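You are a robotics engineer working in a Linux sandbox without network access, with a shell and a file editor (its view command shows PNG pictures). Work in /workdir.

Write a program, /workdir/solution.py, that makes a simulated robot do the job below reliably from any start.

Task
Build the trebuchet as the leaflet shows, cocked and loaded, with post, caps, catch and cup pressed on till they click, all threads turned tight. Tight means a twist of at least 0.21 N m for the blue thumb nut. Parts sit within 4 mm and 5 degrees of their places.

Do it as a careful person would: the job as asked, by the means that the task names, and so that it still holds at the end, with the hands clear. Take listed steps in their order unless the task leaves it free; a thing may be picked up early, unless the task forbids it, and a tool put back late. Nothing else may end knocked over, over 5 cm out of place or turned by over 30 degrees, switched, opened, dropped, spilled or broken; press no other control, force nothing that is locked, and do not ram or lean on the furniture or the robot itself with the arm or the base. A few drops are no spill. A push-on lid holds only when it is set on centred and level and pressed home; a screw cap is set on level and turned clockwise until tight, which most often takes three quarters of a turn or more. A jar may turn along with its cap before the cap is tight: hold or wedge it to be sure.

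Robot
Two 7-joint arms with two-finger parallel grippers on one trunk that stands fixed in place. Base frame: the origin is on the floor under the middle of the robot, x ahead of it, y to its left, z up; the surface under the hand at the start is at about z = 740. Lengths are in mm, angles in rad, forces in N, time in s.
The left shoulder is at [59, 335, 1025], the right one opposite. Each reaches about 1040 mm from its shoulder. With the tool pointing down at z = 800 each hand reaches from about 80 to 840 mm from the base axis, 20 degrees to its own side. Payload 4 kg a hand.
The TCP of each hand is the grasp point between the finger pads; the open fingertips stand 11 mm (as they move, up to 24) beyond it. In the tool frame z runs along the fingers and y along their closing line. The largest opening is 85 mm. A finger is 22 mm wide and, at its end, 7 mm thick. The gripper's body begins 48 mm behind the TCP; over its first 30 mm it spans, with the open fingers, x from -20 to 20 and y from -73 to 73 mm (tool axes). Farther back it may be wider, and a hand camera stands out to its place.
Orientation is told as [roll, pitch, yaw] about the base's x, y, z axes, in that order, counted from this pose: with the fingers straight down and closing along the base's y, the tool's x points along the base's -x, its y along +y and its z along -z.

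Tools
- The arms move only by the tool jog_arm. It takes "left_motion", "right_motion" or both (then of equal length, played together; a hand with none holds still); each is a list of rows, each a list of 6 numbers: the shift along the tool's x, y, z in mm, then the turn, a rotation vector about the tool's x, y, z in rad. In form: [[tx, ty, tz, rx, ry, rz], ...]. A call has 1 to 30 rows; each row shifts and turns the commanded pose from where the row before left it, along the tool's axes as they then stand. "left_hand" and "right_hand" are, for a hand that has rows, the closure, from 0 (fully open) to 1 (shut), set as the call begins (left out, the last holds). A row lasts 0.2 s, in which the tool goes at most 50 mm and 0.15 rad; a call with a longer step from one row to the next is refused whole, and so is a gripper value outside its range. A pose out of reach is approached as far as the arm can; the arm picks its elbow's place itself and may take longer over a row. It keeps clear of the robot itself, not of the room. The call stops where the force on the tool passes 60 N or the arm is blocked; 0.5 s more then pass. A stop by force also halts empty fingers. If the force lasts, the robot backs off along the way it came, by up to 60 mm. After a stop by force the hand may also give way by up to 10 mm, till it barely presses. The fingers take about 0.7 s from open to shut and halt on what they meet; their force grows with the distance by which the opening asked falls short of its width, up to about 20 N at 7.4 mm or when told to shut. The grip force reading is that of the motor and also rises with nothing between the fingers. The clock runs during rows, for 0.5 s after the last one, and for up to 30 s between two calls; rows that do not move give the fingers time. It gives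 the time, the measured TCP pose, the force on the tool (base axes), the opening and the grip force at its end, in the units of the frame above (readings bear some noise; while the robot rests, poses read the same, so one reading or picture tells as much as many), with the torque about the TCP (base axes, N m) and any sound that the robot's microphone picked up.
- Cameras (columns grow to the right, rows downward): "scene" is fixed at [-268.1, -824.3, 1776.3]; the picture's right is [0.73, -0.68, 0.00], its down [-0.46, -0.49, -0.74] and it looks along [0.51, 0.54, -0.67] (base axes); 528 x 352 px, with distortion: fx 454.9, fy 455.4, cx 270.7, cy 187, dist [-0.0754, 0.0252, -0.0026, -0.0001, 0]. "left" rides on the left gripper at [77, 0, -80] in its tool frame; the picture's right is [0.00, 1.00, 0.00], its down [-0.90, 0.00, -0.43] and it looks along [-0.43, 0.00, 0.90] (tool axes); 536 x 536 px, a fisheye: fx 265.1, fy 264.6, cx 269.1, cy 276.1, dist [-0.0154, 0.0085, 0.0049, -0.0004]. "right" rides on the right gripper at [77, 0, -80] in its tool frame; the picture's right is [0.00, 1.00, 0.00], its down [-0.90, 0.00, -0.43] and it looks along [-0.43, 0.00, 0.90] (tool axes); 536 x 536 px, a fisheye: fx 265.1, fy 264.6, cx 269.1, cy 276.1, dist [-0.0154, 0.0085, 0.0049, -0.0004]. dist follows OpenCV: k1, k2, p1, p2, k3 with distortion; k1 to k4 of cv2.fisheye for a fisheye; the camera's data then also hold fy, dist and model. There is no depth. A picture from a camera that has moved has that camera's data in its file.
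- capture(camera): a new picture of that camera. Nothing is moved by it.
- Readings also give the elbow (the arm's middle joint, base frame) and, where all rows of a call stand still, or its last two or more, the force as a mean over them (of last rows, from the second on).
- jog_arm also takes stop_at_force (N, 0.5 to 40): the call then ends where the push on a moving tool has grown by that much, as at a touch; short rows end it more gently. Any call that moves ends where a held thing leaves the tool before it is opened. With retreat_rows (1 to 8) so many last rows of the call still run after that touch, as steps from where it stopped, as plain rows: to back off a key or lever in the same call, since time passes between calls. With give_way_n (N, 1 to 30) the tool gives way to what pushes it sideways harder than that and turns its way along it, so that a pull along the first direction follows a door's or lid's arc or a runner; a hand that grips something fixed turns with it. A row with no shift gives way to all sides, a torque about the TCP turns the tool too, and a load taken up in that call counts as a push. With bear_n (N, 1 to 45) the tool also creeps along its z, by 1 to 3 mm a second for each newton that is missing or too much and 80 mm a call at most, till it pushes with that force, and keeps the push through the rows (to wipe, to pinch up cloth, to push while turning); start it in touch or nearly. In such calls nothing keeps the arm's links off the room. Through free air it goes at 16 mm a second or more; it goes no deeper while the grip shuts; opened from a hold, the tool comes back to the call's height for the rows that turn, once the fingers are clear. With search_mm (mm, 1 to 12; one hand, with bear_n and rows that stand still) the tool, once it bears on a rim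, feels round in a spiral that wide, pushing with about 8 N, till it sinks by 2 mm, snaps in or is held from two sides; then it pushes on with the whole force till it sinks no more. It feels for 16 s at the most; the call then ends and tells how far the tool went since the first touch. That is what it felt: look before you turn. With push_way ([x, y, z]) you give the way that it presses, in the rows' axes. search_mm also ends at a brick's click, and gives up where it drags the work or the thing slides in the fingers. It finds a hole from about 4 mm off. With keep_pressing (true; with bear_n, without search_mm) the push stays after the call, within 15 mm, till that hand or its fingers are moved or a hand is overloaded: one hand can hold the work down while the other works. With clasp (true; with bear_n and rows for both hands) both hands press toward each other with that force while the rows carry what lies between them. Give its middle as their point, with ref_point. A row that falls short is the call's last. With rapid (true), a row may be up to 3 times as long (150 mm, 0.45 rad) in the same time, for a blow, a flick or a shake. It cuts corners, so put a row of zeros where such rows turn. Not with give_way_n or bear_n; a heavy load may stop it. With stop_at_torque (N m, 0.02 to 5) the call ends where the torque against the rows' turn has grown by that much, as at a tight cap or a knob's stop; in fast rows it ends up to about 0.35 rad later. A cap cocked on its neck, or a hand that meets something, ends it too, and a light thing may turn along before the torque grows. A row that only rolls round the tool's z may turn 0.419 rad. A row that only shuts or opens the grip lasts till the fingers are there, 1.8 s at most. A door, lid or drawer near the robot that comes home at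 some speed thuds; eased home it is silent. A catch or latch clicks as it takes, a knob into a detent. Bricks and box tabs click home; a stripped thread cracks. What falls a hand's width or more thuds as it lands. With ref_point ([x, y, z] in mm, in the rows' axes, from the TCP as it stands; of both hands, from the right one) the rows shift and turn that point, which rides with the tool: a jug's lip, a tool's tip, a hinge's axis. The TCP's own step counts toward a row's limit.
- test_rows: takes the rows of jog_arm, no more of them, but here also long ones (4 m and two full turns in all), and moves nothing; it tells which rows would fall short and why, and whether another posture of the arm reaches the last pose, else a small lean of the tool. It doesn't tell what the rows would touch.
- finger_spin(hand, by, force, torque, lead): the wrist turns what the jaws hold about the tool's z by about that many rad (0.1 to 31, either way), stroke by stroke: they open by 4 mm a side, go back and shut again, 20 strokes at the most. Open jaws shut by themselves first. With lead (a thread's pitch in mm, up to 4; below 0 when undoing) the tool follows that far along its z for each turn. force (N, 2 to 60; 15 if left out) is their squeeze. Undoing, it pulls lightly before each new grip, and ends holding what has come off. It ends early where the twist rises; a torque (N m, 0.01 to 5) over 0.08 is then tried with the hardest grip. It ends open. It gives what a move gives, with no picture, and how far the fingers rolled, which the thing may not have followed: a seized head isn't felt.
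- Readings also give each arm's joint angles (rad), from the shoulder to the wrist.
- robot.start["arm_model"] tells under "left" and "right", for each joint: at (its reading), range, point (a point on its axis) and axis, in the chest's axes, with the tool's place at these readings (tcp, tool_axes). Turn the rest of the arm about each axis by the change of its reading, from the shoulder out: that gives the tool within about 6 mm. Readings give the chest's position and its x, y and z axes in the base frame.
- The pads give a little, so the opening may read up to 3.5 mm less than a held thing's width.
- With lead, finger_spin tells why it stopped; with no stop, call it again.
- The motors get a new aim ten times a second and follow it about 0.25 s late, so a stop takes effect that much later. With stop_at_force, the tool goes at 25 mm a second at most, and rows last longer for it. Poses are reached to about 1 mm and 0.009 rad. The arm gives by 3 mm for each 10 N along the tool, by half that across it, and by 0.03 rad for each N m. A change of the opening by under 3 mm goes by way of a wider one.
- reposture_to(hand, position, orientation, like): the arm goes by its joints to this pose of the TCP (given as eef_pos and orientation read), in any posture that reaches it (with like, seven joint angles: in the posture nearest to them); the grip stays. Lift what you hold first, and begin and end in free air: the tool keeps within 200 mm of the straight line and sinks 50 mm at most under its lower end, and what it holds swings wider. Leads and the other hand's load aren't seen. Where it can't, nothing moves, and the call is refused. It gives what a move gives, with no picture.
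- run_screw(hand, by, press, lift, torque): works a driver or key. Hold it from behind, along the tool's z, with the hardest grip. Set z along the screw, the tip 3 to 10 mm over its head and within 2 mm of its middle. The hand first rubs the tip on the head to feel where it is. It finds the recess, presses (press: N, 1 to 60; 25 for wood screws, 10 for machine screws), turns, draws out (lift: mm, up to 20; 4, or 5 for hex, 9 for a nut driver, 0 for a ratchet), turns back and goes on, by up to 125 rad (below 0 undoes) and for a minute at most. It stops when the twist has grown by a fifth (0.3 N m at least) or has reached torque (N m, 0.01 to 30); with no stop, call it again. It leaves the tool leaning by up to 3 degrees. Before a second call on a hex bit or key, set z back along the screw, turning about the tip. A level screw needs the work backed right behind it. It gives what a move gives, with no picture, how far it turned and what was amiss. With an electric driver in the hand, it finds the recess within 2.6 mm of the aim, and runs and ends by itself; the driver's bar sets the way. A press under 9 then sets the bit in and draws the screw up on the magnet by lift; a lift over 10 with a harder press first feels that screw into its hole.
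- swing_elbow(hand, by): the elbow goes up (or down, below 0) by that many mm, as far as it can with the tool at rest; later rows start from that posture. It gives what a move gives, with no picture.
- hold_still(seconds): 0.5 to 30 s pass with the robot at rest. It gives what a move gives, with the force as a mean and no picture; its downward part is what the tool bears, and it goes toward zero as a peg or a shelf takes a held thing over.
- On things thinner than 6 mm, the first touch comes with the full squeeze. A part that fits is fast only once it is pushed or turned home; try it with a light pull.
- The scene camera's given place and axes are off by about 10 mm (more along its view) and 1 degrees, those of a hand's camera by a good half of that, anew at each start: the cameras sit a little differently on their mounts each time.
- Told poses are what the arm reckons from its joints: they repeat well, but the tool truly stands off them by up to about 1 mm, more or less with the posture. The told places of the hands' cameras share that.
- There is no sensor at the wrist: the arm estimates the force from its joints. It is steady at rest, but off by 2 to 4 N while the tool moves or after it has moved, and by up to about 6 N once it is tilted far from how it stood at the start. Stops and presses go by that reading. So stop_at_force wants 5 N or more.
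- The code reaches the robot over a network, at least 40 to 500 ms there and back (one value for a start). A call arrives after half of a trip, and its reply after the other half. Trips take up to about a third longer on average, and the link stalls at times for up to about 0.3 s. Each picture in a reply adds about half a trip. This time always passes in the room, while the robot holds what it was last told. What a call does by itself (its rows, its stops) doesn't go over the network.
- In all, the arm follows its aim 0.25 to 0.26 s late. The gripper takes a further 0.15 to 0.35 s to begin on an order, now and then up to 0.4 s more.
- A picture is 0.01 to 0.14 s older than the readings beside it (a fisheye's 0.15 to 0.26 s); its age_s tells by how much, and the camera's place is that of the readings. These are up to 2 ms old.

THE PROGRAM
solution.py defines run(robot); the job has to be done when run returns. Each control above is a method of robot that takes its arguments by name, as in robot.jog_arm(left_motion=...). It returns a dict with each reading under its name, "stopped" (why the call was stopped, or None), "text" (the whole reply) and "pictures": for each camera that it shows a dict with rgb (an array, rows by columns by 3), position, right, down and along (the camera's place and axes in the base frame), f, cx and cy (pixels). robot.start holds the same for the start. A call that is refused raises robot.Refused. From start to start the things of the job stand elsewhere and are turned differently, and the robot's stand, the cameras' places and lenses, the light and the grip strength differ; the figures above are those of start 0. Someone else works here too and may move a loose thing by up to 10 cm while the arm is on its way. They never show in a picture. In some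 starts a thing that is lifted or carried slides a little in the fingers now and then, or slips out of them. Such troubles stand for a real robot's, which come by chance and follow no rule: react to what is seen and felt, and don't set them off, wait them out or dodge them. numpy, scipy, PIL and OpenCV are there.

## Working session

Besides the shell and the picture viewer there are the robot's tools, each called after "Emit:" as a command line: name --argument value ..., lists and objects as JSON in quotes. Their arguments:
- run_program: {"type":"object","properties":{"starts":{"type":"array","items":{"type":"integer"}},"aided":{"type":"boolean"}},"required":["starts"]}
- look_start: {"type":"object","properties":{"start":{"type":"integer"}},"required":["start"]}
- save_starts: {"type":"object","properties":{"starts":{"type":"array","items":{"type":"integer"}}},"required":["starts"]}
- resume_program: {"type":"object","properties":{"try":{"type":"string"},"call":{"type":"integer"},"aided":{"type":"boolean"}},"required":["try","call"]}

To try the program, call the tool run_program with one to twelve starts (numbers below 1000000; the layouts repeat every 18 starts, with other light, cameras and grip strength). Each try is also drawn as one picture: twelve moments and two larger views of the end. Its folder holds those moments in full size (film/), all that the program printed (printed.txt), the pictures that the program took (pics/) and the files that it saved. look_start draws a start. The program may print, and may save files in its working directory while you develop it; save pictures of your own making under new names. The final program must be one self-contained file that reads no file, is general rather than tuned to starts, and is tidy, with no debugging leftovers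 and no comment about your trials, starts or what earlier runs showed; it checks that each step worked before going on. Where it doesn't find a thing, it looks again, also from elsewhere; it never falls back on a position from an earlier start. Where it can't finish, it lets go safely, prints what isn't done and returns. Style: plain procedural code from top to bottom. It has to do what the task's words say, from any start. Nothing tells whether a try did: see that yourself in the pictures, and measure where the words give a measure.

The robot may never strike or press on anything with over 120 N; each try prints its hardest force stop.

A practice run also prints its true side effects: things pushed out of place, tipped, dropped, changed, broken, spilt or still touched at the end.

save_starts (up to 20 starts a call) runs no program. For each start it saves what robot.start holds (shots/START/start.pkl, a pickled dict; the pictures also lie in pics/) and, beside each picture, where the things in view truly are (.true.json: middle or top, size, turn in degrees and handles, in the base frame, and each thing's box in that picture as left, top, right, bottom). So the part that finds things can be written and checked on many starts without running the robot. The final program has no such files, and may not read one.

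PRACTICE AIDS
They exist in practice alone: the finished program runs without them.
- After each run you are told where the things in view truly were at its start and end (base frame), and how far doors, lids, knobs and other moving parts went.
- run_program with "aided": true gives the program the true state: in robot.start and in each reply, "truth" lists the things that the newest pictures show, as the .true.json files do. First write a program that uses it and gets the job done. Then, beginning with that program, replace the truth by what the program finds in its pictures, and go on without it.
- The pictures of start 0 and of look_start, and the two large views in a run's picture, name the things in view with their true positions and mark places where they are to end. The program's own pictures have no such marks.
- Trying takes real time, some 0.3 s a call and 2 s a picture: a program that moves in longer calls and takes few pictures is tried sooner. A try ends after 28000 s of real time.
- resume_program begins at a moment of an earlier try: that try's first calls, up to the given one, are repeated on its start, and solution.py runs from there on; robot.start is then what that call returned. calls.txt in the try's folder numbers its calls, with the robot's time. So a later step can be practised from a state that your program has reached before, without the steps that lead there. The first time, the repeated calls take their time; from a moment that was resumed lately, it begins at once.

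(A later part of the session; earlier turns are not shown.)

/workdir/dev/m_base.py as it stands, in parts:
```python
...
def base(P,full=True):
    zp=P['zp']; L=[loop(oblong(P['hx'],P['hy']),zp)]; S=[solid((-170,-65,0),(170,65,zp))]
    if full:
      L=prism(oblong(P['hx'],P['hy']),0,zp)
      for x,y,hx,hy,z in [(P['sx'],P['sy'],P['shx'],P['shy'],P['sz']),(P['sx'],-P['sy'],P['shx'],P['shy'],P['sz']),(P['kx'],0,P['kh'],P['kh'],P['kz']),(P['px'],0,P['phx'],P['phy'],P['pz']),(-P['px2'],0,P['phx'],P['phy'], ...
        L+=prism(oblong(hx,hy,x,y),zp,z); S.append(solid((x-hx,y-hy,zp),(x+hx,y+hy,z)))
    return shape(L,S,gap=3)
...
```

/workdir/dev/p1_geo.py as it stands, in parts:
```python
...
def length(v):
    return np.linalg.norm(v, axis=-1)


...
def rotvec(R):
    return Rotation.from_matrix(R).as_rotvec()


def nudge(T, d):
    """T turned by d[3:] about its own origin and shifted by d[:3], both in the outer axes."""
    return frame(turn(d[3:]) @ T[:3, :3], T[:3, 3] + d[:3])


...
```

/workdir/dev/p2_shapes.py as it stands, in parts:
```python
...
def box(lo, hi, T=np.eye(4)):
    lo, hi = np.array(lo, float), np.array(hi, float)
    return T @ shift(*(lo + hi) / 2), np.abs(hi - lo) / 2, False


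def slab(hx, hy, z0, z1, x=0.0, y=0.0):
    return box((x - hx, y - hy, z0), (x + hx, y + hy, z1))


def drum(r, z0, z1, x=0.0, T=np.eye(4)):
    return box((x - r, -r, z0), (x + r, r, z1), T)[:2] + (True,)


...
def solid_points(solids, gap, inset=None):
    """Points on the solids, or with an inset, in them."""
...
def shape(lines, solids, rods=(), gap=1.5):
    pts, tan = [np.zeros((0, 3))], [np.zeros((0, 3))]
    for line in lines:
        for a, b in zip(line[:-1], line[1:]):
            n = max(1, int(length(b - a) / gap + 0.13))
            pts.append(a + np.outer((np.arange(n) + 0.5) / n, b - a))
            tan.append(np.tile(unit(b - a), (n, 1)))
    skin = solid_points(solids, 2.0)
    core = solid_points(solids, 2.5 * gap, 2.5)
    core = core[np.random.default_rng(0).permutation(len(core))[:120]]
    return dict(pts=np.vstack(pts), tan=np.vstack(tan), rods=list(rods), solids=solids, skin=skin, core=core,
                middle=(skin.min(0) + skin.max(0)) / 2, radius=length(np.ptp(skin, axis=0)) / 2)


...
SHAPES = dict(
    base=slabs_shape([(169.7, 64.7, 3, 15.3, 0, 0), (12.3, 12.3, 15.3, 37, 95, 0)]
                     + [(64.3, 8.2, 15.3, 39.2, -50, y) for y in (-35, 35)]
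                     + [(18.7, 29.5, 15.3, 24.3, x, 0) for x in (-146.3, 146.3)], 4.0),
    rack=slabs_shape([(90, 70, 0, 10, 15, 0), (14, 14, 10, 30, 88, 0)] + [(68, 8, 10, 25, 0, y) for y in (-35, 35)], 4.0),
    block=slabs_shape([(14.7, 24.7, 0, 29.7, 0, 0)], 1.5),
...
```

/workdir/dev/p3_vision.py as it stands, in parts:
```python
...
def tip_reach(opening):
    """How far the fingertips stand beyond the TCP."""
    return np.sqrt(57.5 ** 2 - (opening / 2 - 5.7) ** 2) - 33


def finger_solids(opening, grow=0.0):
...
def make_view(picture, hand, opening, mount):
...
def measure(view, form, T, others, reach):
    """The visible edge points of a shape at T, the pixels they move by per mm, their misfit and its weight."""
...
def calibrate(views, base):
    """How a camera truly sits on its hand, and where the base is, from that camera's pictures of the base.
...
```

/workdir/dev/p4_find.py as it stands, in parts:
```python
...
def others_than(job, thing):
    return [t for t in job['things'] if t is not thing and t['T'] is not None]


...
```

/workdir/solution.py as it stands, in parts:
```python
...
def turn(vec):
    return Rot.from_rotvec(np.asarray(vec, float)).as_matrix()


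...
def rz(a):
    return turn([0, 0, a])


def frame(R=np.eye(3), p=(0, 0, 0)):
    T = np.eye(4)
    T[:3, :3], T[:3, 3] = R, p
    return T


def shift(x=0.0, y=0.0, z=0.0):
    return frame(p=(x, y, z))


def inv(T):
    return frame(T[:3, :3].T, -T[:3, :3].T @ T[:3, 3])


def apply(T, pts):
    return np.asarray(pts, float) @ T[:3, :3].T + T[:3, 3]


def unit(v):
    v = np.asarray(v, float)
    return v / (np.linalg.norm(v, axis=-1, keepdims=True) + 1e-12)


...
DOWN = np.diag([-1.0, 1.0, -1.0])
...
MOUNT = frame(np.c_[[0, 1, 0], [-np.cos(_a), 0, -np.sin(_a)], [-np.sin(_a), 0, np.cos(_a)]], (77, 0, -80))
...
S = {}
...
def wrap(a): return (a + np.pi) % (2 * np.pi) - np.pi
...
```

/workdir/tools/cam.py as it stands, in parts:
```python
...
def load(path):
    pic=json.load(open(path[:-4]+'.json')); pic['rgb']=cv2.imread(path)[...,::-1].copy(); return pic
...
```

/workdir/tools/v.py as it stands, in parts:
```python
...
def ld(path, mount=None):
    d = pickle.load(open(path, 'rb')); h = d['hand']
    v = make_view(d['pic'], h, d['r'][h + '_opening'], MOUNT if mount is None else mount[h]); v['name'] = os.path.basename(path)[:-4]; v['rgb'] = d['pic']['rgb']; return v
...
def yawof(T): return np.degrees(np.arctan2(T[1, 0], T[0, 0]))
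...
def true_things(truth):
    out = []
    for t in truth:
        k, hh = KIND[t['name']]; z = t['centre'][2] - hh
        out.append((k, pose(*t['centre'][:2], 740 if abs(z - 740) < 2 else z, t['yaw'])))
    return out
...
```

View /workdir/tmp/a.png

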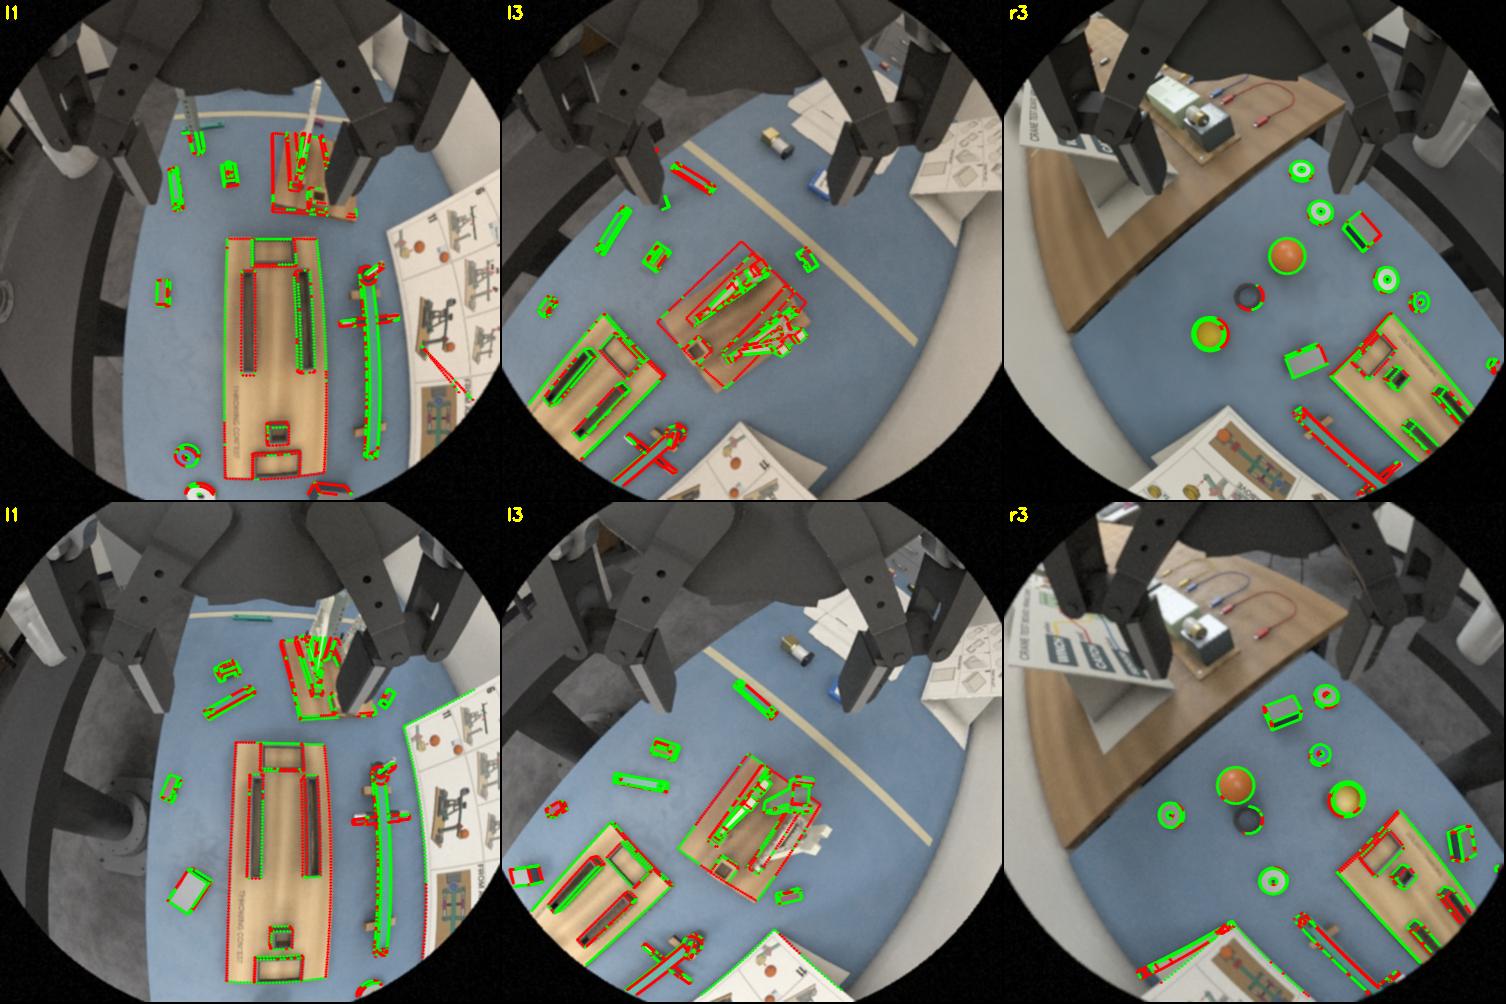

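```bash
cd /workdir
sed -i 's/skin = solid_points(solids, 2.0)/skin = solid_points(solids, 1.4)/' dev/p2_shapes.py
cat > dev/p5_move.py <<'E'
# ---------------------------------------------------------------- reach and room
SIDE = dict(left=1, right=-1)
UP = np.array([0, 0, 1.0])
MARGINS = (0, 2, 4, 8, 12, 18)
CORNER = np.array([100.0, -900.0])


def posture(hand, T):
    """For tool poses: the wrist's distance from the shoulder, its bearing, how far it bends and how far it is wound."""
    z, s = T[..., :3, 2], SIDE[hand]
    arm = T[..., :3, 3] - 309.5 * z - (59, 335 * s, 1025)
    far, way = length(arm), unit(arm)
    along = ((421 ** 2 - 314 ** 2 + far ** 2) / (2 * far))[..., None]
    forearm = unit(arm - way * along - unit(UP - way * way[..., 2:]) * np.sqrt(np.maximum(421 ** 2 - along ** 2, 0)))
    hinge = np.cross(forearm, z)
    winding = s * np.arctan2(-(hinge * T[..., :3, 0]).sum(-1), (hinge * T[..., :3, 1]).sum(-1))
    return far, np.arctan2(arm[..., 1], arm[..., 0]), np.arccos((forearm * z).sum(-1)), (winding + 0.4) % (2 * np.pi) - 0.4


def strain(hand, T):
    """A cost for tool poses near the arm's limits; infinite beyond them."""
    far, _, bend, winding = posture(hand, T)
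    able = (far < 718) & (far > 280) & (bend < 1.92) & (bend > 0.4) & (winding > 0.05) & (winding < 5.4)
    return np.where(able, np.maximum(far - 690, 0) / 40 + np.maximum(np.abs(winding - 2.7) - 2.2, 0), np.inf)


def upright(p, yaw, lean=(0, 0, 0)):
    return frame(turn(lean) @ rz(yaw) @ DOWN, p)


def lean_and_yaw(hand, T):
    """A tool pose's lean as a rotation vector, and its yaw, counted on as the wrist winds."""
    lean = unit(np.cross(-UP, T[:3, 2])) * np.arccos(np.clip(-T[2, 2], -1, 1))
    level = turn(-lean) @ T[:3, :3] @ DOWN
    _, bearing, _, winding = posture(hand, T)
    near = bearing + SIDE[hand] * winding
    return lean, near + wrap(np.arctan2(level[1, 0], level[0, 0]) - near)


def in_reach(hand, p, yaw):
    """A tool pose at p that leans outward just enough to be reached."""
    axis = unit(np.cross(np.array(p) - (59, 335 * SIDE[hand], 0), UP))
    for lean in np.arange(0, 0.8, 0.05):
        T = upright(p, yaw, lean * axis)
        if posture(hand, T)[0] < 700:
            break
    return T


def hand_solids(opening):
    return finger_solids(opening) + [drum(40, -180, -104), drum(48, -350, -180), slab(12, 20, -121, -85, -44),
                                     slab(18, 14, -116, -85, 80), slab(23, 48, -172, -140, 57)]


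def hand_cloud(closed, opened):
    """Points on the hand with its fingers between two openings. The last column tells the sparse ones."""
    pads = [s for w in (closed + 3, opened) for i, s in enumerate(finger_solids(w)[:10]) if i % 5 < 2]
    pads += [box((-11, s * (closed / 2 + 1.5), tip_reach(closed) - 1), (11, s * (opened / 2 + 7.5), tip_reach(closed)))
             for s in (-1, 1)]
    rest = [s for i, s in enumerate(hand_solids(opened)) if i >= 10 or i % 5 >= 2]
    fine, sparse = solid_points(pads, 5.0), solid_points(rest, 13.0)
    return np.vstack([np.c_[fine, np.zeros(len(fine))], np.c_[sparse, np.ones(len(sparse))]])


def terrain(job, without=None):
    """Maps of the height of all known things, in cells of 2 mm, widened by each of the margins in turn.

    What stands to the left and right of the work area is not known, so it counts as tall."""
    heights, sides = np.zeros((550, 900), np.float32), []
    for t in others_than(job, None):
        pts = apply(t['T'], SHAPES[t['kind']]['skin'])
        sides += [pts[:, 1].min(), pts[:, 1].max()]
        if t is not without:
            np.maximum.at(heights, cells_at(pts), (pts[:, 2] - TABLE).astype(np.float32))
    if len(job['things']) > 10:
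        y = CORNER[1] + 2 * np.arange(900)
        heights[175:, (y < min(sides) - 125) | (y > max(sides) + 125)] = 200
    maps = [cv2.dilate(heights, cv2.getStructuringElement(cv2.MORPH_ELLIPSE, (r + 1, r + 1))) for r in MARGINS]
    return np.array([TABLE + 0.9 + m + 0.3 * r * (m > 0) for m, r in zip(maps, MARGINS)])


def cells_at(pts):
    i, j = ((pts[:, :2] - CORNER) / 2 + 0.5).astype(int).T
    return np.clip(i, 0, 549), np.clip(j, 0, 899)


def headroom(land, cloud, T):
    """For each margin, how far the cloud could sink from the tool pose T; below 0 it would collide."""
    pts = apply(T, cloud[:, :3])
    level = np.minimum(np.arange(len(MARGINS))[:, None] + 3 * cloud[:, 3].astype(int), len(MARGINS) - 1)
    return (pts[:, 2] - 3 * cloud[:, 3] - land[(level,) + cells_at(pts)]).min(1)


# ---------------------------------------------------------------- moving
def command(job, name, **args):
    job['reply'] = getattr(job['robot'], name)(**args)
    job['heard'] += str(job['reply'].get('heard') or '')
    return job['reply']


def tool(job, hand):
    reply = job['reply']
    return frame(Rotation.from_euler('xyz', reply[hand + '_orientation']).as_matrix() @ DOWN, reply[hand + '_eef_pos'])


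def opening(job, hand):
    return job['reply'][hand + '_opening']


def play(job, hand, poses, **options):
    """Sends the tool through these poses, one to a row. False if it was stopped."""
    for first in range(0, len(poses), 30):
        chunk = [job['aim'][hand]] + list(poses[first:first + 30])
        steps = [inv(A) @ B for A, B in zip(chunk[:-1], chunk[1:])]
        rows = [np.r_[S[:3, 3], rotvec(S[:3, :3])].tolist() for S in steps]
        stopped = command(job, 'jog_arm', **{hand + '_motion': rows}, **options)['stopped']
        job['aim'][hand] = tool(job, hand) if stopped or 'bear_n' in options else chunk[-1]
        if stopped:
            return False
    return True


def between(hand, A, B):
    """The straight way from A to B as a function of the share gone, and its length and turn."""
    (lean0, yaw0), (lean1, yaw1) = lean_and_yaw(hand, A), lean_and_yaw(hand, B)

    def way(t):
        return upright(A[:3, 3] + t * (B[:3, 3] - A[:3, 3]), yaw0 + t * (yaw1 - yaw0), lean0 + t * (lean1 - lean0))

    return way, length(B[:3, 3] - A[:3, 3]), abs(yaw1 - yaw0) + length(lean1 - lean0)


def straight(hand, A, B, step):
    way, far, turned = between(hand, A, B)
    count = int(max(far / step, turned / 0.12)) + 1
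    return [way((i + 1) / count) for i in range(count)]


def move(job, hand, T, step, **options):
    return play(job, hand, straight(hand, job['aim'][hand], T, step), **options)


def rise(job, hand, by, step=25.0):
    return move(job, hand, shift(z=by) @ job['aim'][hand], step)


def set_opening(job, hand, width):
    return play(job, hand, [job['aim'][hand]], **{hand + '_hand': float(np.clip(1 - width / 85.2, 0, 1))})


def travel(job, hand, T, above=0.0, part=None, width=None):
    """Takes the tool over all known things to T, or as near above T as it stays that far clear of them.

    A held part is carried low, so that it does not fall far. Empty fingers go to the width on the way."""
    slack = inv(job['aim'][hand]) @ tool(job, hand)
    if length(slack[:3, 3]) > 2 or length(rotvec(slack[:3, :3])) > 0.015:
        job['aim'][hand] = tool(job, hand)
    A, now, land = job['aim'][hand], opening(job, hand), terrain(job, part)
    cloud = hand_cloud(*sorted([now, width or now]))
    if part:
        skin = SHAPES[part['kind']]['skin']
        skin = apply(inv(part['grip']), skin[::len(skin) // 700 + 1])
        cloud = np.vstack([cloud, np.c_[skin, np.zeros(len(skin))]])
    T = shift(z=max(0, above - headroom(land, cloud, T)[2])) @ T
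    way, far, turned = between(hand, A, T)
    t = np.linspace(0, 1, int(max(far / 6, turned / 0.05)) + 2)
    z = np.array([P[2, 3] - headroom(land, cloud, P)[-1] for P in map(way, t)]) + (16 if part else 35)
    z = np.maximum(z, np.interp(t, (0, 1), (A[2, 3], T[2, 3])) if not part else min(A[2, 3], T[2, 3]))
    z[0], z[-1] = max(z[0], A[2, 3]), max(z[-1], T[2, 3])
    z = np.minimum(np.maximum.accumulate(z), np.maximum.accumulate(z[::-1])[::-1])
    apart = np.abs(t[:, None] - t) * (length((T - A)[:2, 3]) + 100 * turned)
    z = (z - 1.5 * np.maximum(apart - 10, 0)).max(1)
    step = 24.0 if part else 42.0
    rows = np.r_[0, np.cumsum(np.maximum(np.hypot(length((T - A)[:2, 3]) * t[1], np.diff(z)) / step, turned * t[1] / 0.12))]
    poses = [way(s) for s in np.interp(np.linspace(0, rows[-1], int(rows[-1]) + 2), rows, t)]
    for P, height in zip(poses, np.interp(np.linspace(0, rows[-1], len(poses)), rows, z)):
        P[2, 3] = height
    if poses[0][2, 3] > A[2, 3] + 1:
        poses = straight(hand, A, poses[0], step / 2) + poses
    if poses[-1][2, 3] > T[2, 3] + 1:
        poses += poses[-1:] + straight(hand, poses[-1], T, step / 2)
    if width is not None and abs(width - now) > 3:
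        clear = next(i for i, P in enumerate(poses) if P[2, 3] >= z[0] - 1.01) + 1
        return (play(job, hand, poses[:clear] if clear > 1 else [])
                and play(job, hand, poses[clear - 1:], **{hand + '_hand': float(np.clip(1 - width / 85.2, 0, 1))}))
    return play(job, hand, poses)


def park(job, hand):
    T = upright((330, 450 * SIDE[hand], 1060), 0.7 * SIDE[hand])
    if length((tool(job, hand) - T)[:3, 3]) > 20:
        travel(job, hand, T, width=85)


def take_turn(job, hand):
    park(job, 'left' if hand == 'right' else 'right')


def look(job, hand):
    """A picture from the hand's camera, once the arm is at rest."""
    command(job, 'hold_still', seconds=0.5)
    view = make_view(job['robot'].capture(camera=hand)['pictures'][hand], hand, opening(job, hand), job['mount'][hand])
    view['table'] = job['table'][hand]
    return view


E
cat > dev/e8.py <<'E'
def run(robot):
    import pickle
    job = dict(robot=robot, reply=robot.start, heard='', things=[], mount=dict(left=MOUNT, right=MOUNT), table=dict(left=None, right=None))
    job['aim'] = {h: tool(job, h) for h in SIDE}
    truth = robot.start['truth']; pickle.dump(truth, open('truth.pkl', 'wb'))
    B = [t for t in truth if t['name'] == 'trebuchet base'][0]
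    job['things'].append(dict(kind='base', T=frame(rz(np.radians(B['yaw'])), B['centre'][:2] + [740])))
    for t in truth:
        if t['name'] == 'catch post': job['things'].append(dict(kind='post', T=frame(rz(np.radians(t['yaw'])), t['centre'][:2] + [t['foot_top_z'][0]])))
        if t['name'] == 'tower frame': job['things'].append(dict(kind='tower', T=frame(rz(np.radians(t['yaw'])), t['centre'][:2] + [t['foot_top_z'][0]])))
    B = np.array(B['centre']) * [1, 1, 0]
    def snap(h, name):
        r0 = tool(job, h); command(job, 'hold_still', seconds=0.5); r1 = tool(job, h); p = robot.capture(camera=h)
        pickle.dump(dict(pic=p['pictures'][h], hand=h, truth=p['truth'], r={k: v for k, v in job['reply'].items() if k != 'pictures'}), open(name + '.pkl', 'wb'))
        v = make_view(p['pictures'][h], h, 85, MOUNT); q = job['reply'][h + '_joint angles']
        print(name, (r1 - r0)[:3, 3].round(1), (v['tool'] - r1)[:3, 3].round(1), (r1 - job['aim'][h])[:3, 3].round(1), np.round(posture(h, r1), 2), q[5], round(np.pi - q[6], 2), job['reply']['clock'])
    for h in SIDE:
        pickle.dump(dict(pic=robot.start['pictures'][h], hand=h, r={k: v for k, v in robot.start.items() if k != 'pictures'}), open(h[0] + 's.pkl', 'wb'))
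    for h, s in SIDE.items():
        take_turn(job, h)
        for i, (x, y, z, yaw) in enumerate([(-60, 370, 1010, 30), (-70, 110, 990, 0), (-40, 90, 985, 90), (30, 340, 1020, 130), (-70, 150, 1000, 180), (-20, 30, 830, 180), (20, 30, 830, 0)]):
            travel(job, h, in_reach(h, B + [x, s * y, z], s * np.radians(yaw)), above=20); snap(h, h[0] + str(i))
E
cat > tools/mk.sh <<'E'
#!/bin/bash
cd /workdir; cat dev/p[1-9]_*.py > solution.py
for f in "$@"; do cat dev/$f.py >> solution.py; done
python3 -m pyflakes solution.py 2>/dev/null; python3 -c "import ast;ast.parse(open('/workdir/solution.py').read())"; wc -l solution.py
E
chmod +x tools/mk.sh; tools/mk.sh e8
```

```text
887 solution.py
```

Emit:
run_program --starts '[24,23]' --aided true

```text
start 24: the program ran to its end; ended at 75 s after 46 calls; force stops 0; side effects: none; picture: runs/024_start24/film.png
truly, at the start (base frame, mm): trebuchet base middle [645.0, 60.0, 759.0], turned -89.0 degrees; ballast block middle [625.0, -167.0, 755.0], turned 29.0 degrees; ballast block middle [545.0, -211.0, 755.0], turned -176.0 degrees; tower frame middle [708.0, 379.0, 830.0], turned -94.0 degrees; tower frame middle [778.0, 375.0, 830.0], turned -94.0 degrees; cross tie middle [511.0, 275.0, 744.0], turned -123.0 degrees; cross tie middle [510.0, -20.0, 744.0], turned 136.0 degrees; throwing arm middle [778.0, 74.0, 779.0], turned -91.0 degrees; counterweight disc middle [821.0, -139.0, 744.0], turned -45.0 degrees; counterweight disc middle [506.0, -112.0, 744.0], turned 131.0 degrees; counterweight disc middle [621.0, -307.0, 744.0], turned -37.0 degrees; contest ball middle [747.0, -184.0, 766.0], turned -79.0 degrees; bearing cap middle [696.0, 488.0, 747.0], turned 168.0 degrees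; bearing cap middle [497.0, 466.0, 747.0], turned 167.0 degrees; catch post middle [537.0, 158.0, 817.0], turned -159.0 degrees; arm catch middle [597.0, 362.0, 754.0], turned 17.0 degrees
truly, at the end (base frame, mm): trebuchet base middle [645.0, 60.0, 759.0], turned -89.0 degrees; ballast block middle [625.0, -167.0, 755.0], turned 29.0 degrees; ballast block middle [545.0, -211.0, 755.0], turned -176.0 degrees; tower frame middle [708.0, 379.0, 830.0], turned -94.0 degrees; tower frame middle [778.0, 375.0, 830.0], turned -94.0 degrees; cross tie middle [511.0, 275.0, 744.0], turned -123.0 degrees; cross tie middle [510.0, -20.0, 744.0], turned 136.0 degrees; throwing arm middle [778.0, 74.0, 779.0], turned -91.0 degrees; counterweight disc middle [821.0, -139.0, 744.0], turned -45.0 degrees; counterweight disc middle [506.0, -112.0, 744.0], turned 131.0 degrees; counterweight disc middle [621.0, -307.0, 744.0], turned -37.0 degrees; contest ball middle [747.0, -184.0, 766.0], turned -79.0 degrees; bearing cap middle [696.0, 488.0, 747.0], turned 168.0 degrees; bearing cap middle [497.0, 466.0, 747.0], turned 167.0 degrees; catch post middle [537.0, 158.0, 817.0], turned -159.0 degrees; arm catch middle [597.0, 362.0, 754.0], turned 17.0 degrees
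l0 [ 0.1  0.2 -0.1] [-0.5 -0.1 -0.1] [ 0.3 -0.4 -0.5] [6.1074e+02 1.8000e-01 1.3800e+00 3.4000e-01] 1.435 0.61 7.2
l1 [0.3 0.  0.3] [-0.2 -0.3 -0.2] [-0.1 -0.3 -0.8] [ 6.0684e+02 -3.1000e-01  1.3300e+00  3.1000e-01] 1.408 0.64 10.9
l2 [0.  0.2 0.1] [-0.2 -0.  -0.6] [ 0.3 -0.6  0.1] [ 6.3817e+02 -3.3000e-01  1.4000e+00  1.9000e+00] 1.417 2.05 16.0
l3 [-0.4  0.1  0.1] [-0.6  0.1 -0.3] [ 0.6 -0.6 -0.2] [6.9061e+02 1.0000e-01 1.6200e+00 2.1600e+00] 1.623 2.22 19.7
l4 [ 0.8 -0.9 -0.1] [-0.5  0.2 -0.4] [-0.1 -1.  -0.7] [ 6.0223e+02 -2.4000e-01  1.3400e+00  3.3800e+00] 1.337 3.39 23.6
l5 [-0.2  0.2  0. ] [-0.5  0.  -0.2] [ 0.2 -0.7 -0.1] [ 6.2692e+02 -4.1000e-01  1.1100e+00  3.5500e+00] 1.101 3.58 27.2
l6 [ 0.  -0.1 -0.3] [-0.4  0.  -0.2] [ 0.2 -0.5 -0.5] [ 6.6389e+02 -3.8000e-01  1.2200e+00  3.8000e-01] 1.311 0.68 36.2
r0 [-0.1  0.  -0.1] [-0.   0.1  0.1] [ 0.4 -0.4  0. ] [6.0404e+02 4.0000e-02 1.3700e+00 5.7000e-01] 1.384 0.73 45.0
r1 [-1.  -0.3 -0.2] [ 0.3  0.4 -0. ] [ 0.  -0.5  0.2] [6.4984e+02 5.0000e-01 1.4400e+00 5.1000e-01] 1.468 0.71 48.7
r2 [-0.2  0.1  0. ] [-0.2 -0.1 -0. ] [0.6 0.  0.2] [6.8264e+02 5.1000e-01 1.5400e+00 2.0800e+00] 1.531 2.14 53.9
r3 [0.1 0.7 0.6] [ 0.1 -0.2  0.1] [1.  0.5 1. ] [6.8994e+02 9.0000e-02 1.6200e+00 2.3600e+00] 1.614 2.36 57.6
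r4 [0.  0.  0.1] [-0.1  0.  -0.1] [0.6 0.  0.4] [6.3917e+02 4.4000e-01 1.4300e+00 3.5800e+00] 1.422 3.54 61.5
r5 [-0.4 -0.1 -0.2] [ 0.   0.2 -0.1] [0.2 0.  1. ] [6.8372e+02 5.7000e-01 1.3000e+00 3.7100e+00] 1.29 3.67 65.2
r6 [0.3 0.7 0.6] [ 0.  -0.4 -0.1] [ 0.6 -0.6  0.2] [6.8752e+02 5.4000e-01 1.2200e+00 5.4000e-01] 1.246 0.73 74.3

start 23: the program ran to its end; ended at 83 s after 46 calls; force stops 0; side effects: none; picture: runs/024_start23/film.png
truly, at the start (base frame, mm): trebuchet base middle [592.0, -106.0, 759.0], turned -92.0 degrees; ballast block middle [547.0, -512.0, 755.0], turned -109.0 degrees; ballast block middle [476.0, -142.0, 755.0], turned -29.0 degrees; tower frame middle [658.0, 220.0, 830.0], turned -87.0 degrees; tower frame middle [728.0, 224.0, 830.0], turned -87.0 degrees; cross tie middle [556.0, 376.0, 744.0], turned -3.0 degrees; cross tie middle [519.0, 142.0, 744.0], turned -145.0 degrees; throwing arm middle [735.0, -113.0, 779.0], turned -92.0 degrees; counterweight disc middle [787.0, -506.0, 744.0], turned 150.0 degrees; counterweight disc middle [468.0, -489.0, 744.0], turned 77.0 degrees; counterweight disc middle [728.0, -331.0, 744.0], turned 108.0 degrees; contest ball middle [676.0, -470.0, 766.0], turned 147.0 degrees; bearing cap middle [440.0, -3.0, 747.0], turned 73.0 degrees; bearing cap middle [805.0, 160.0, 747.0], turned -131.0 degrees; catch post middle [690.0, 248.0, 827.0], turned 35.0 degrees; arm catch middle [511.0, 207.0, 754.0], turned 115.0 degrees
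truly, at the end (base frame, mm): trebuchet base middle [592.0, -106.0, 759.0], turned -92.0 degrees; ballast block middle [476.0, -142.0, 755.0], turned -29.0 degrees; tower frame middle [658.0, 220.0, 830.0], turned -87.0 degrees; tower frame middle [728.0, 224.0, 830.0], turned -87.0 degrees; cross tie middle [556.0, 376.0, 744.0], turned -3.0 degrees; cross tie middle [519.0, 142.0, 744.0], turned -145.0 degrees; throwing arm middle [735.0, -113.0, 779.0], turned -92.0 degrees; counterweight disc middle [787.0, -506.0, 744.0], turned 150.0 degrees; counterweight disc middle [728.0, -331.0, 744.0], turned 108.0 degrees; contest ball middle [676.0, -470.0, 766.0], turned 147.0 degrees; bearing cap middle [440.0, -3.0, 747.0], turned 73.0 degrees; bearing cap middle [805.0, 160.0, 747.0], turned -131.0 degrees; catch post middle [690.0, 248.0, 827.0], turned 35.0 degrees; arm catch middle [511.0, 207.0, 754.0], turned 115.0 degrees; blue thumb nut middle [551.0, -425.0, 747.0], turned 122.0 degrees; throwing cup middle [573.0, -349.0, 754.0], turned 73.0 degrees
l0 [ 0.   0.1 -0.3] [ 0.9 -0.2 -0.3] [ 0.3 -0.9  0.2] [ 5.625e+02 -1.500e-01  1.290e+00  6.800e-01] 1.292 0.71 6.6
l1 [0. 0. 0.] [ 0.9 -0.3 -0.1] [0.  0.3 0. ] [ 6.3272e+02 -6.2000e-01  1.4000e+00  6.2000e-01] 1.396 0.72 11.6
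l2 [0.1 0.4 0.2] [ 0.5 -0.4 -0.3] [ 0.8  0.6 -0.1] [ 6.6421e+02 -6.2000e-01  1.4800e+00  2.1800e+00] 1.466 2.15 17.2
l3 [ 0.  -0.2 -0.3] [ 0.8 -0.2 -0.2] [0.3 0.7 0. ] [ 6.4772e+02 -1.8000e-01  1.4800e+00  2.4400e+00] 1.487 2.34 21.5
l4 [0.  0.1 0. ] [ 0.6 -0.3 -0.4] [0.9 0.9 0. ] [ 6.1624e+02 -5.6000e-01  1.3700e+00  3.7000e+00] 1.386 3.51 26.1
l5 [ 0.   0.1 -0.4] [ 0.4 -0.3 -0.2] [ 1.1 -0.3  0.1] [669.14  -0.67   1.25   3.82] 1.26 3.64 31.1
l6 [ 0.1 -0.1 -0.3] [ 0.7 -0.4 -0.3] [ 0.6 -0.2  0.3] [ 6.9904e+02 -6.4000e-01  1.3700e+00  6.4000e-01] 1.36 0.71 40.7
r0 [-0.1  0.1  0.2] [ 0.2 -0.3 -0.1] [0.1 0.  0.2] [ 5.743e+02 -2.900e-01  1.310e+00  2.300e-01] 1.494 0.76 50.3
r1 [-0.2 -0.4  0.3] [ 0.2 -0.4  0.1] [ 0.2 -0.5 -0.5] [5.5118e+02 2.5000e-01 1.2300e+00 2.5000e-01] 1.442 0.83 54.7
r2 [-0.1 -0.3  0. ] [-0.  -0.1  0.1] [-0.1 -0.1 -0.5] [5.784e+02 2.700e-01 1.270e+00 1.840e+00] 1.349 2.21 60.4
r3 [0.3 0.2 0.7] [-0.  -0.3 -0.1] [ 0.  -0.1  0.1] [ 6.4822e+02 -1.9000e-01  1.4800e+00  2.0700e+00] 1.531 2.3 64.5
r4 [ 0.3 -0.1 -0.2] [-0.4 -0.1  0.1] [ 0.6 -0.2 -0.3] [5.5064e+02 1.7000e-01 1.2500e+00 3.3000e+00] 1.274 3.49 68.9
r5 [-0.2 -0.3 -0.3] [-0.2 -0.1  0. ] [ 0.3 -0.4 -0.3] [5.6221e+02 3.7000e-01 9.4000e-01 3.5100e+00] 0.979 3.77 73.2
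r6 [0. 0. 0.] [ 0.4 -0.1 -0. ] [ 0.  -0.3  0.2] [5.9833e+02 3.5000e-01 1.0300e+00 3.4000e-01] 1.311 0.92 82.8
```

```bash
cd /workdir; cat >> tools/v.py <<'E'
def survey2(s):
    D = sorted(glob.glob(f'/workdir/runs/02[4-9]_start{s}'))[0]
    return [ld(f'{D}/{h}{n}.pkl') for h in 'lr' for n in 's0123456'], pickle.load(open(D + '/truth.pkl', 'rb'))
def showm(m): return np.r_[m[:3, 3] - MOUNT[:3, 3], np.degrees(rotvec(m[:3, :3] @ MOUNT[:3, :3].T))]
E
cat > dev/t_cal.py <<'E'
exec(open('/workdir/tools/v.py').read())
for s in map(int, sys.argv[1:]):
    V, truth = survey2(s); B = [T for k, T in true_things(truth) if k == 'base'][0]; M = {}
    for h, W in (('left', V[:8]), ('right', V[8:])):
        for U in (W[:6], W):
            M[h], base, q = calibrate(U, nudge(B, np.array([6, -5, 0, 0, 0, 0.03])))
            print(s, h[0], 'q', round(q, 2), base[:3, 3] - B[:3, 3], round(yawof(base) - yawof(B), 2), showm(M[h]), [round(float(np.mean((np.abs(m[2]) < .75) * m[3])), 2) for m in [measure(v, SHAPES['base'], base, v['fingers'], 1.5) for v in U]])
        for v in W:
            T, q = fit([v], SHAPES['base'], base, [3, 3, 3, 1e-5, 1e-5, .01], [], (4, 3, 2, 1.5, 1.5))
            print('    ', v['name'], round(q, 2), (T[:3, 3] - base[:3, 3]), np.degrees(rotvec(T[:3, :3] @ base[:3, :3].T))[2].round(2))
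E
python3 dev/t_cal.py 24 23
```

```text
24 l q 0.78 [-0.26 -0.32 -0.  ] 0.24 [-1.17  0.7  -5.03  0.21 -0.46  0.15] [0.77, 0.85, 0.82, 0.79, 0.79, 0.67]
24 l q 0.8 [-0.27 -0.18 -0.  ] 0.24 [-0.53  0.35 -4.23  0.18 -0.59  0.14] [0.77, 0.84, 0.82, 0.76, 0.73, 0.69, 0.87, 0.91]
     ls 0.77 [-0.64 -0.13  0.58] 0.01
     l0 0.84 [ 0.45  0.1  -0.9 ] 0.09
     l1 0.81 [-0.11 -0.22 -0.08] 0.01
     l2 0.79 [ 0.26 -0.1  -1.14] -0.05
     l3 0.79 [-0.17  0.1  -1.08] -0.12
     l4 0.68 [-0.06 -0.14 -0.05] 0.06
     l5 0.89 [ 0.03 -0.22  0.18] -0.01
     l6 0.93 [-0.02  0.09  0.17] 0.01
24 r q 0.82 [-1.4   0.19  0.  ] 0.27 [-1.32  2.13 -1.51 -0.22 -0.53 -0.04] [0.85, 0.78, 0.85, 0.88, 0.78, 0.75]
24 r q 0.84 [-0.95  0.1   0.  ] 0.21 [-0.23  2.4  -1.18 -0.21 -0.74  0.05] [0.84, 0.79, 0.84, 0.87, 0.78, 0.78, 0.9, 0.86]
     rs 0.88 [-0.59 -0.48  0.75] 0.05
     r0 0.77 [ 0.04  0.38 -0.02] 0.0
     r1 0.85 [-0.23 -0.02  0.52] 0.02
     r2 0.89 [-0.16  0.01 -0.82] -0.03
     r3 0.77 [ 0.15  0.2  -0.61] -0.06
     r4 0.74 [-0.49 -0.12 -0.57] -0.01
     r5 0.9 [ 0.07 -0.01  0.12] -0.03
     r6 0.88 [0.03 0.21 0.41] 0.0
23 l q 0.8 [ 0.42 -0.72 -0.  ] 0.44 [-5.67  4.7  -9.31  0.08  0.28  0.2 ] [0.83, 0.85, 0.86, 0.82, 0.7, 0.73]
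23 l q 0.82 [ 0.48 -0.66 -0.  ] 0.43 [-4.01  4.32 -8.84  0.04  0.    0.18] [0.83, 0.84, 0.85, 0.82, 0.68, 0.72, 0.86, 0.94]
     ls 0.84 [-0.12 -0.28  0.1 ] -0.01
     l0 0.85 [ 0.24 -0.31 -1.08] 0.02
     l1 0.87 [-0.25 -0.07  0.52] 0.03
     l2 0.82 [ 0.07  0.14 -0.53] -0.04
     l3 0.72 [-0.01 -0.06 -1.05] -0.08
     l4 0.73 [ 0.02  0.   -0.13] 0.09
     l5 0.87 [ 0.01 -0.22  0.17] -0.01
     l6 0.94 [-0.    0.06  0.12] -0.01
23 r q 0.69 [-0.89 -0.4   0.  ] 0.54 [ 6.46  1.21  2.9   0.34 -0.11 -0.03] [0.63, 0.65, 0.69, 0.77, 0.67, 0.72]
23 r q 0.71 [-0.37 -0.29  0.  ] 0.52 [ 8.8   2.08  2.84  0.45 -0.47  0.08] [0.62, 0.64, 0.7, 0.74, 0.61, 0.71, 0.85, 0.81]
     rs 0.67 [-1.21 -1.18  2.42] 0.05
     r0 0.64 [-0.42 -0.16  0.85] -0.08
     r1 0.69 [-0.61 -0.29  1.03] 0.08
     r2 0.8 [-0.12  0.16 -0.54] -0.05
     r3 0.67 [ 0.24  0.58 -0.57] -0.13
     r4 0.7 [-0.17 -0.31  0.36] -0.07
     r5 0.84 [ 0.01 -0.05 -0.06] 0.02
     r6 0.83 [0.03 0.17 0.17] -0.01
```

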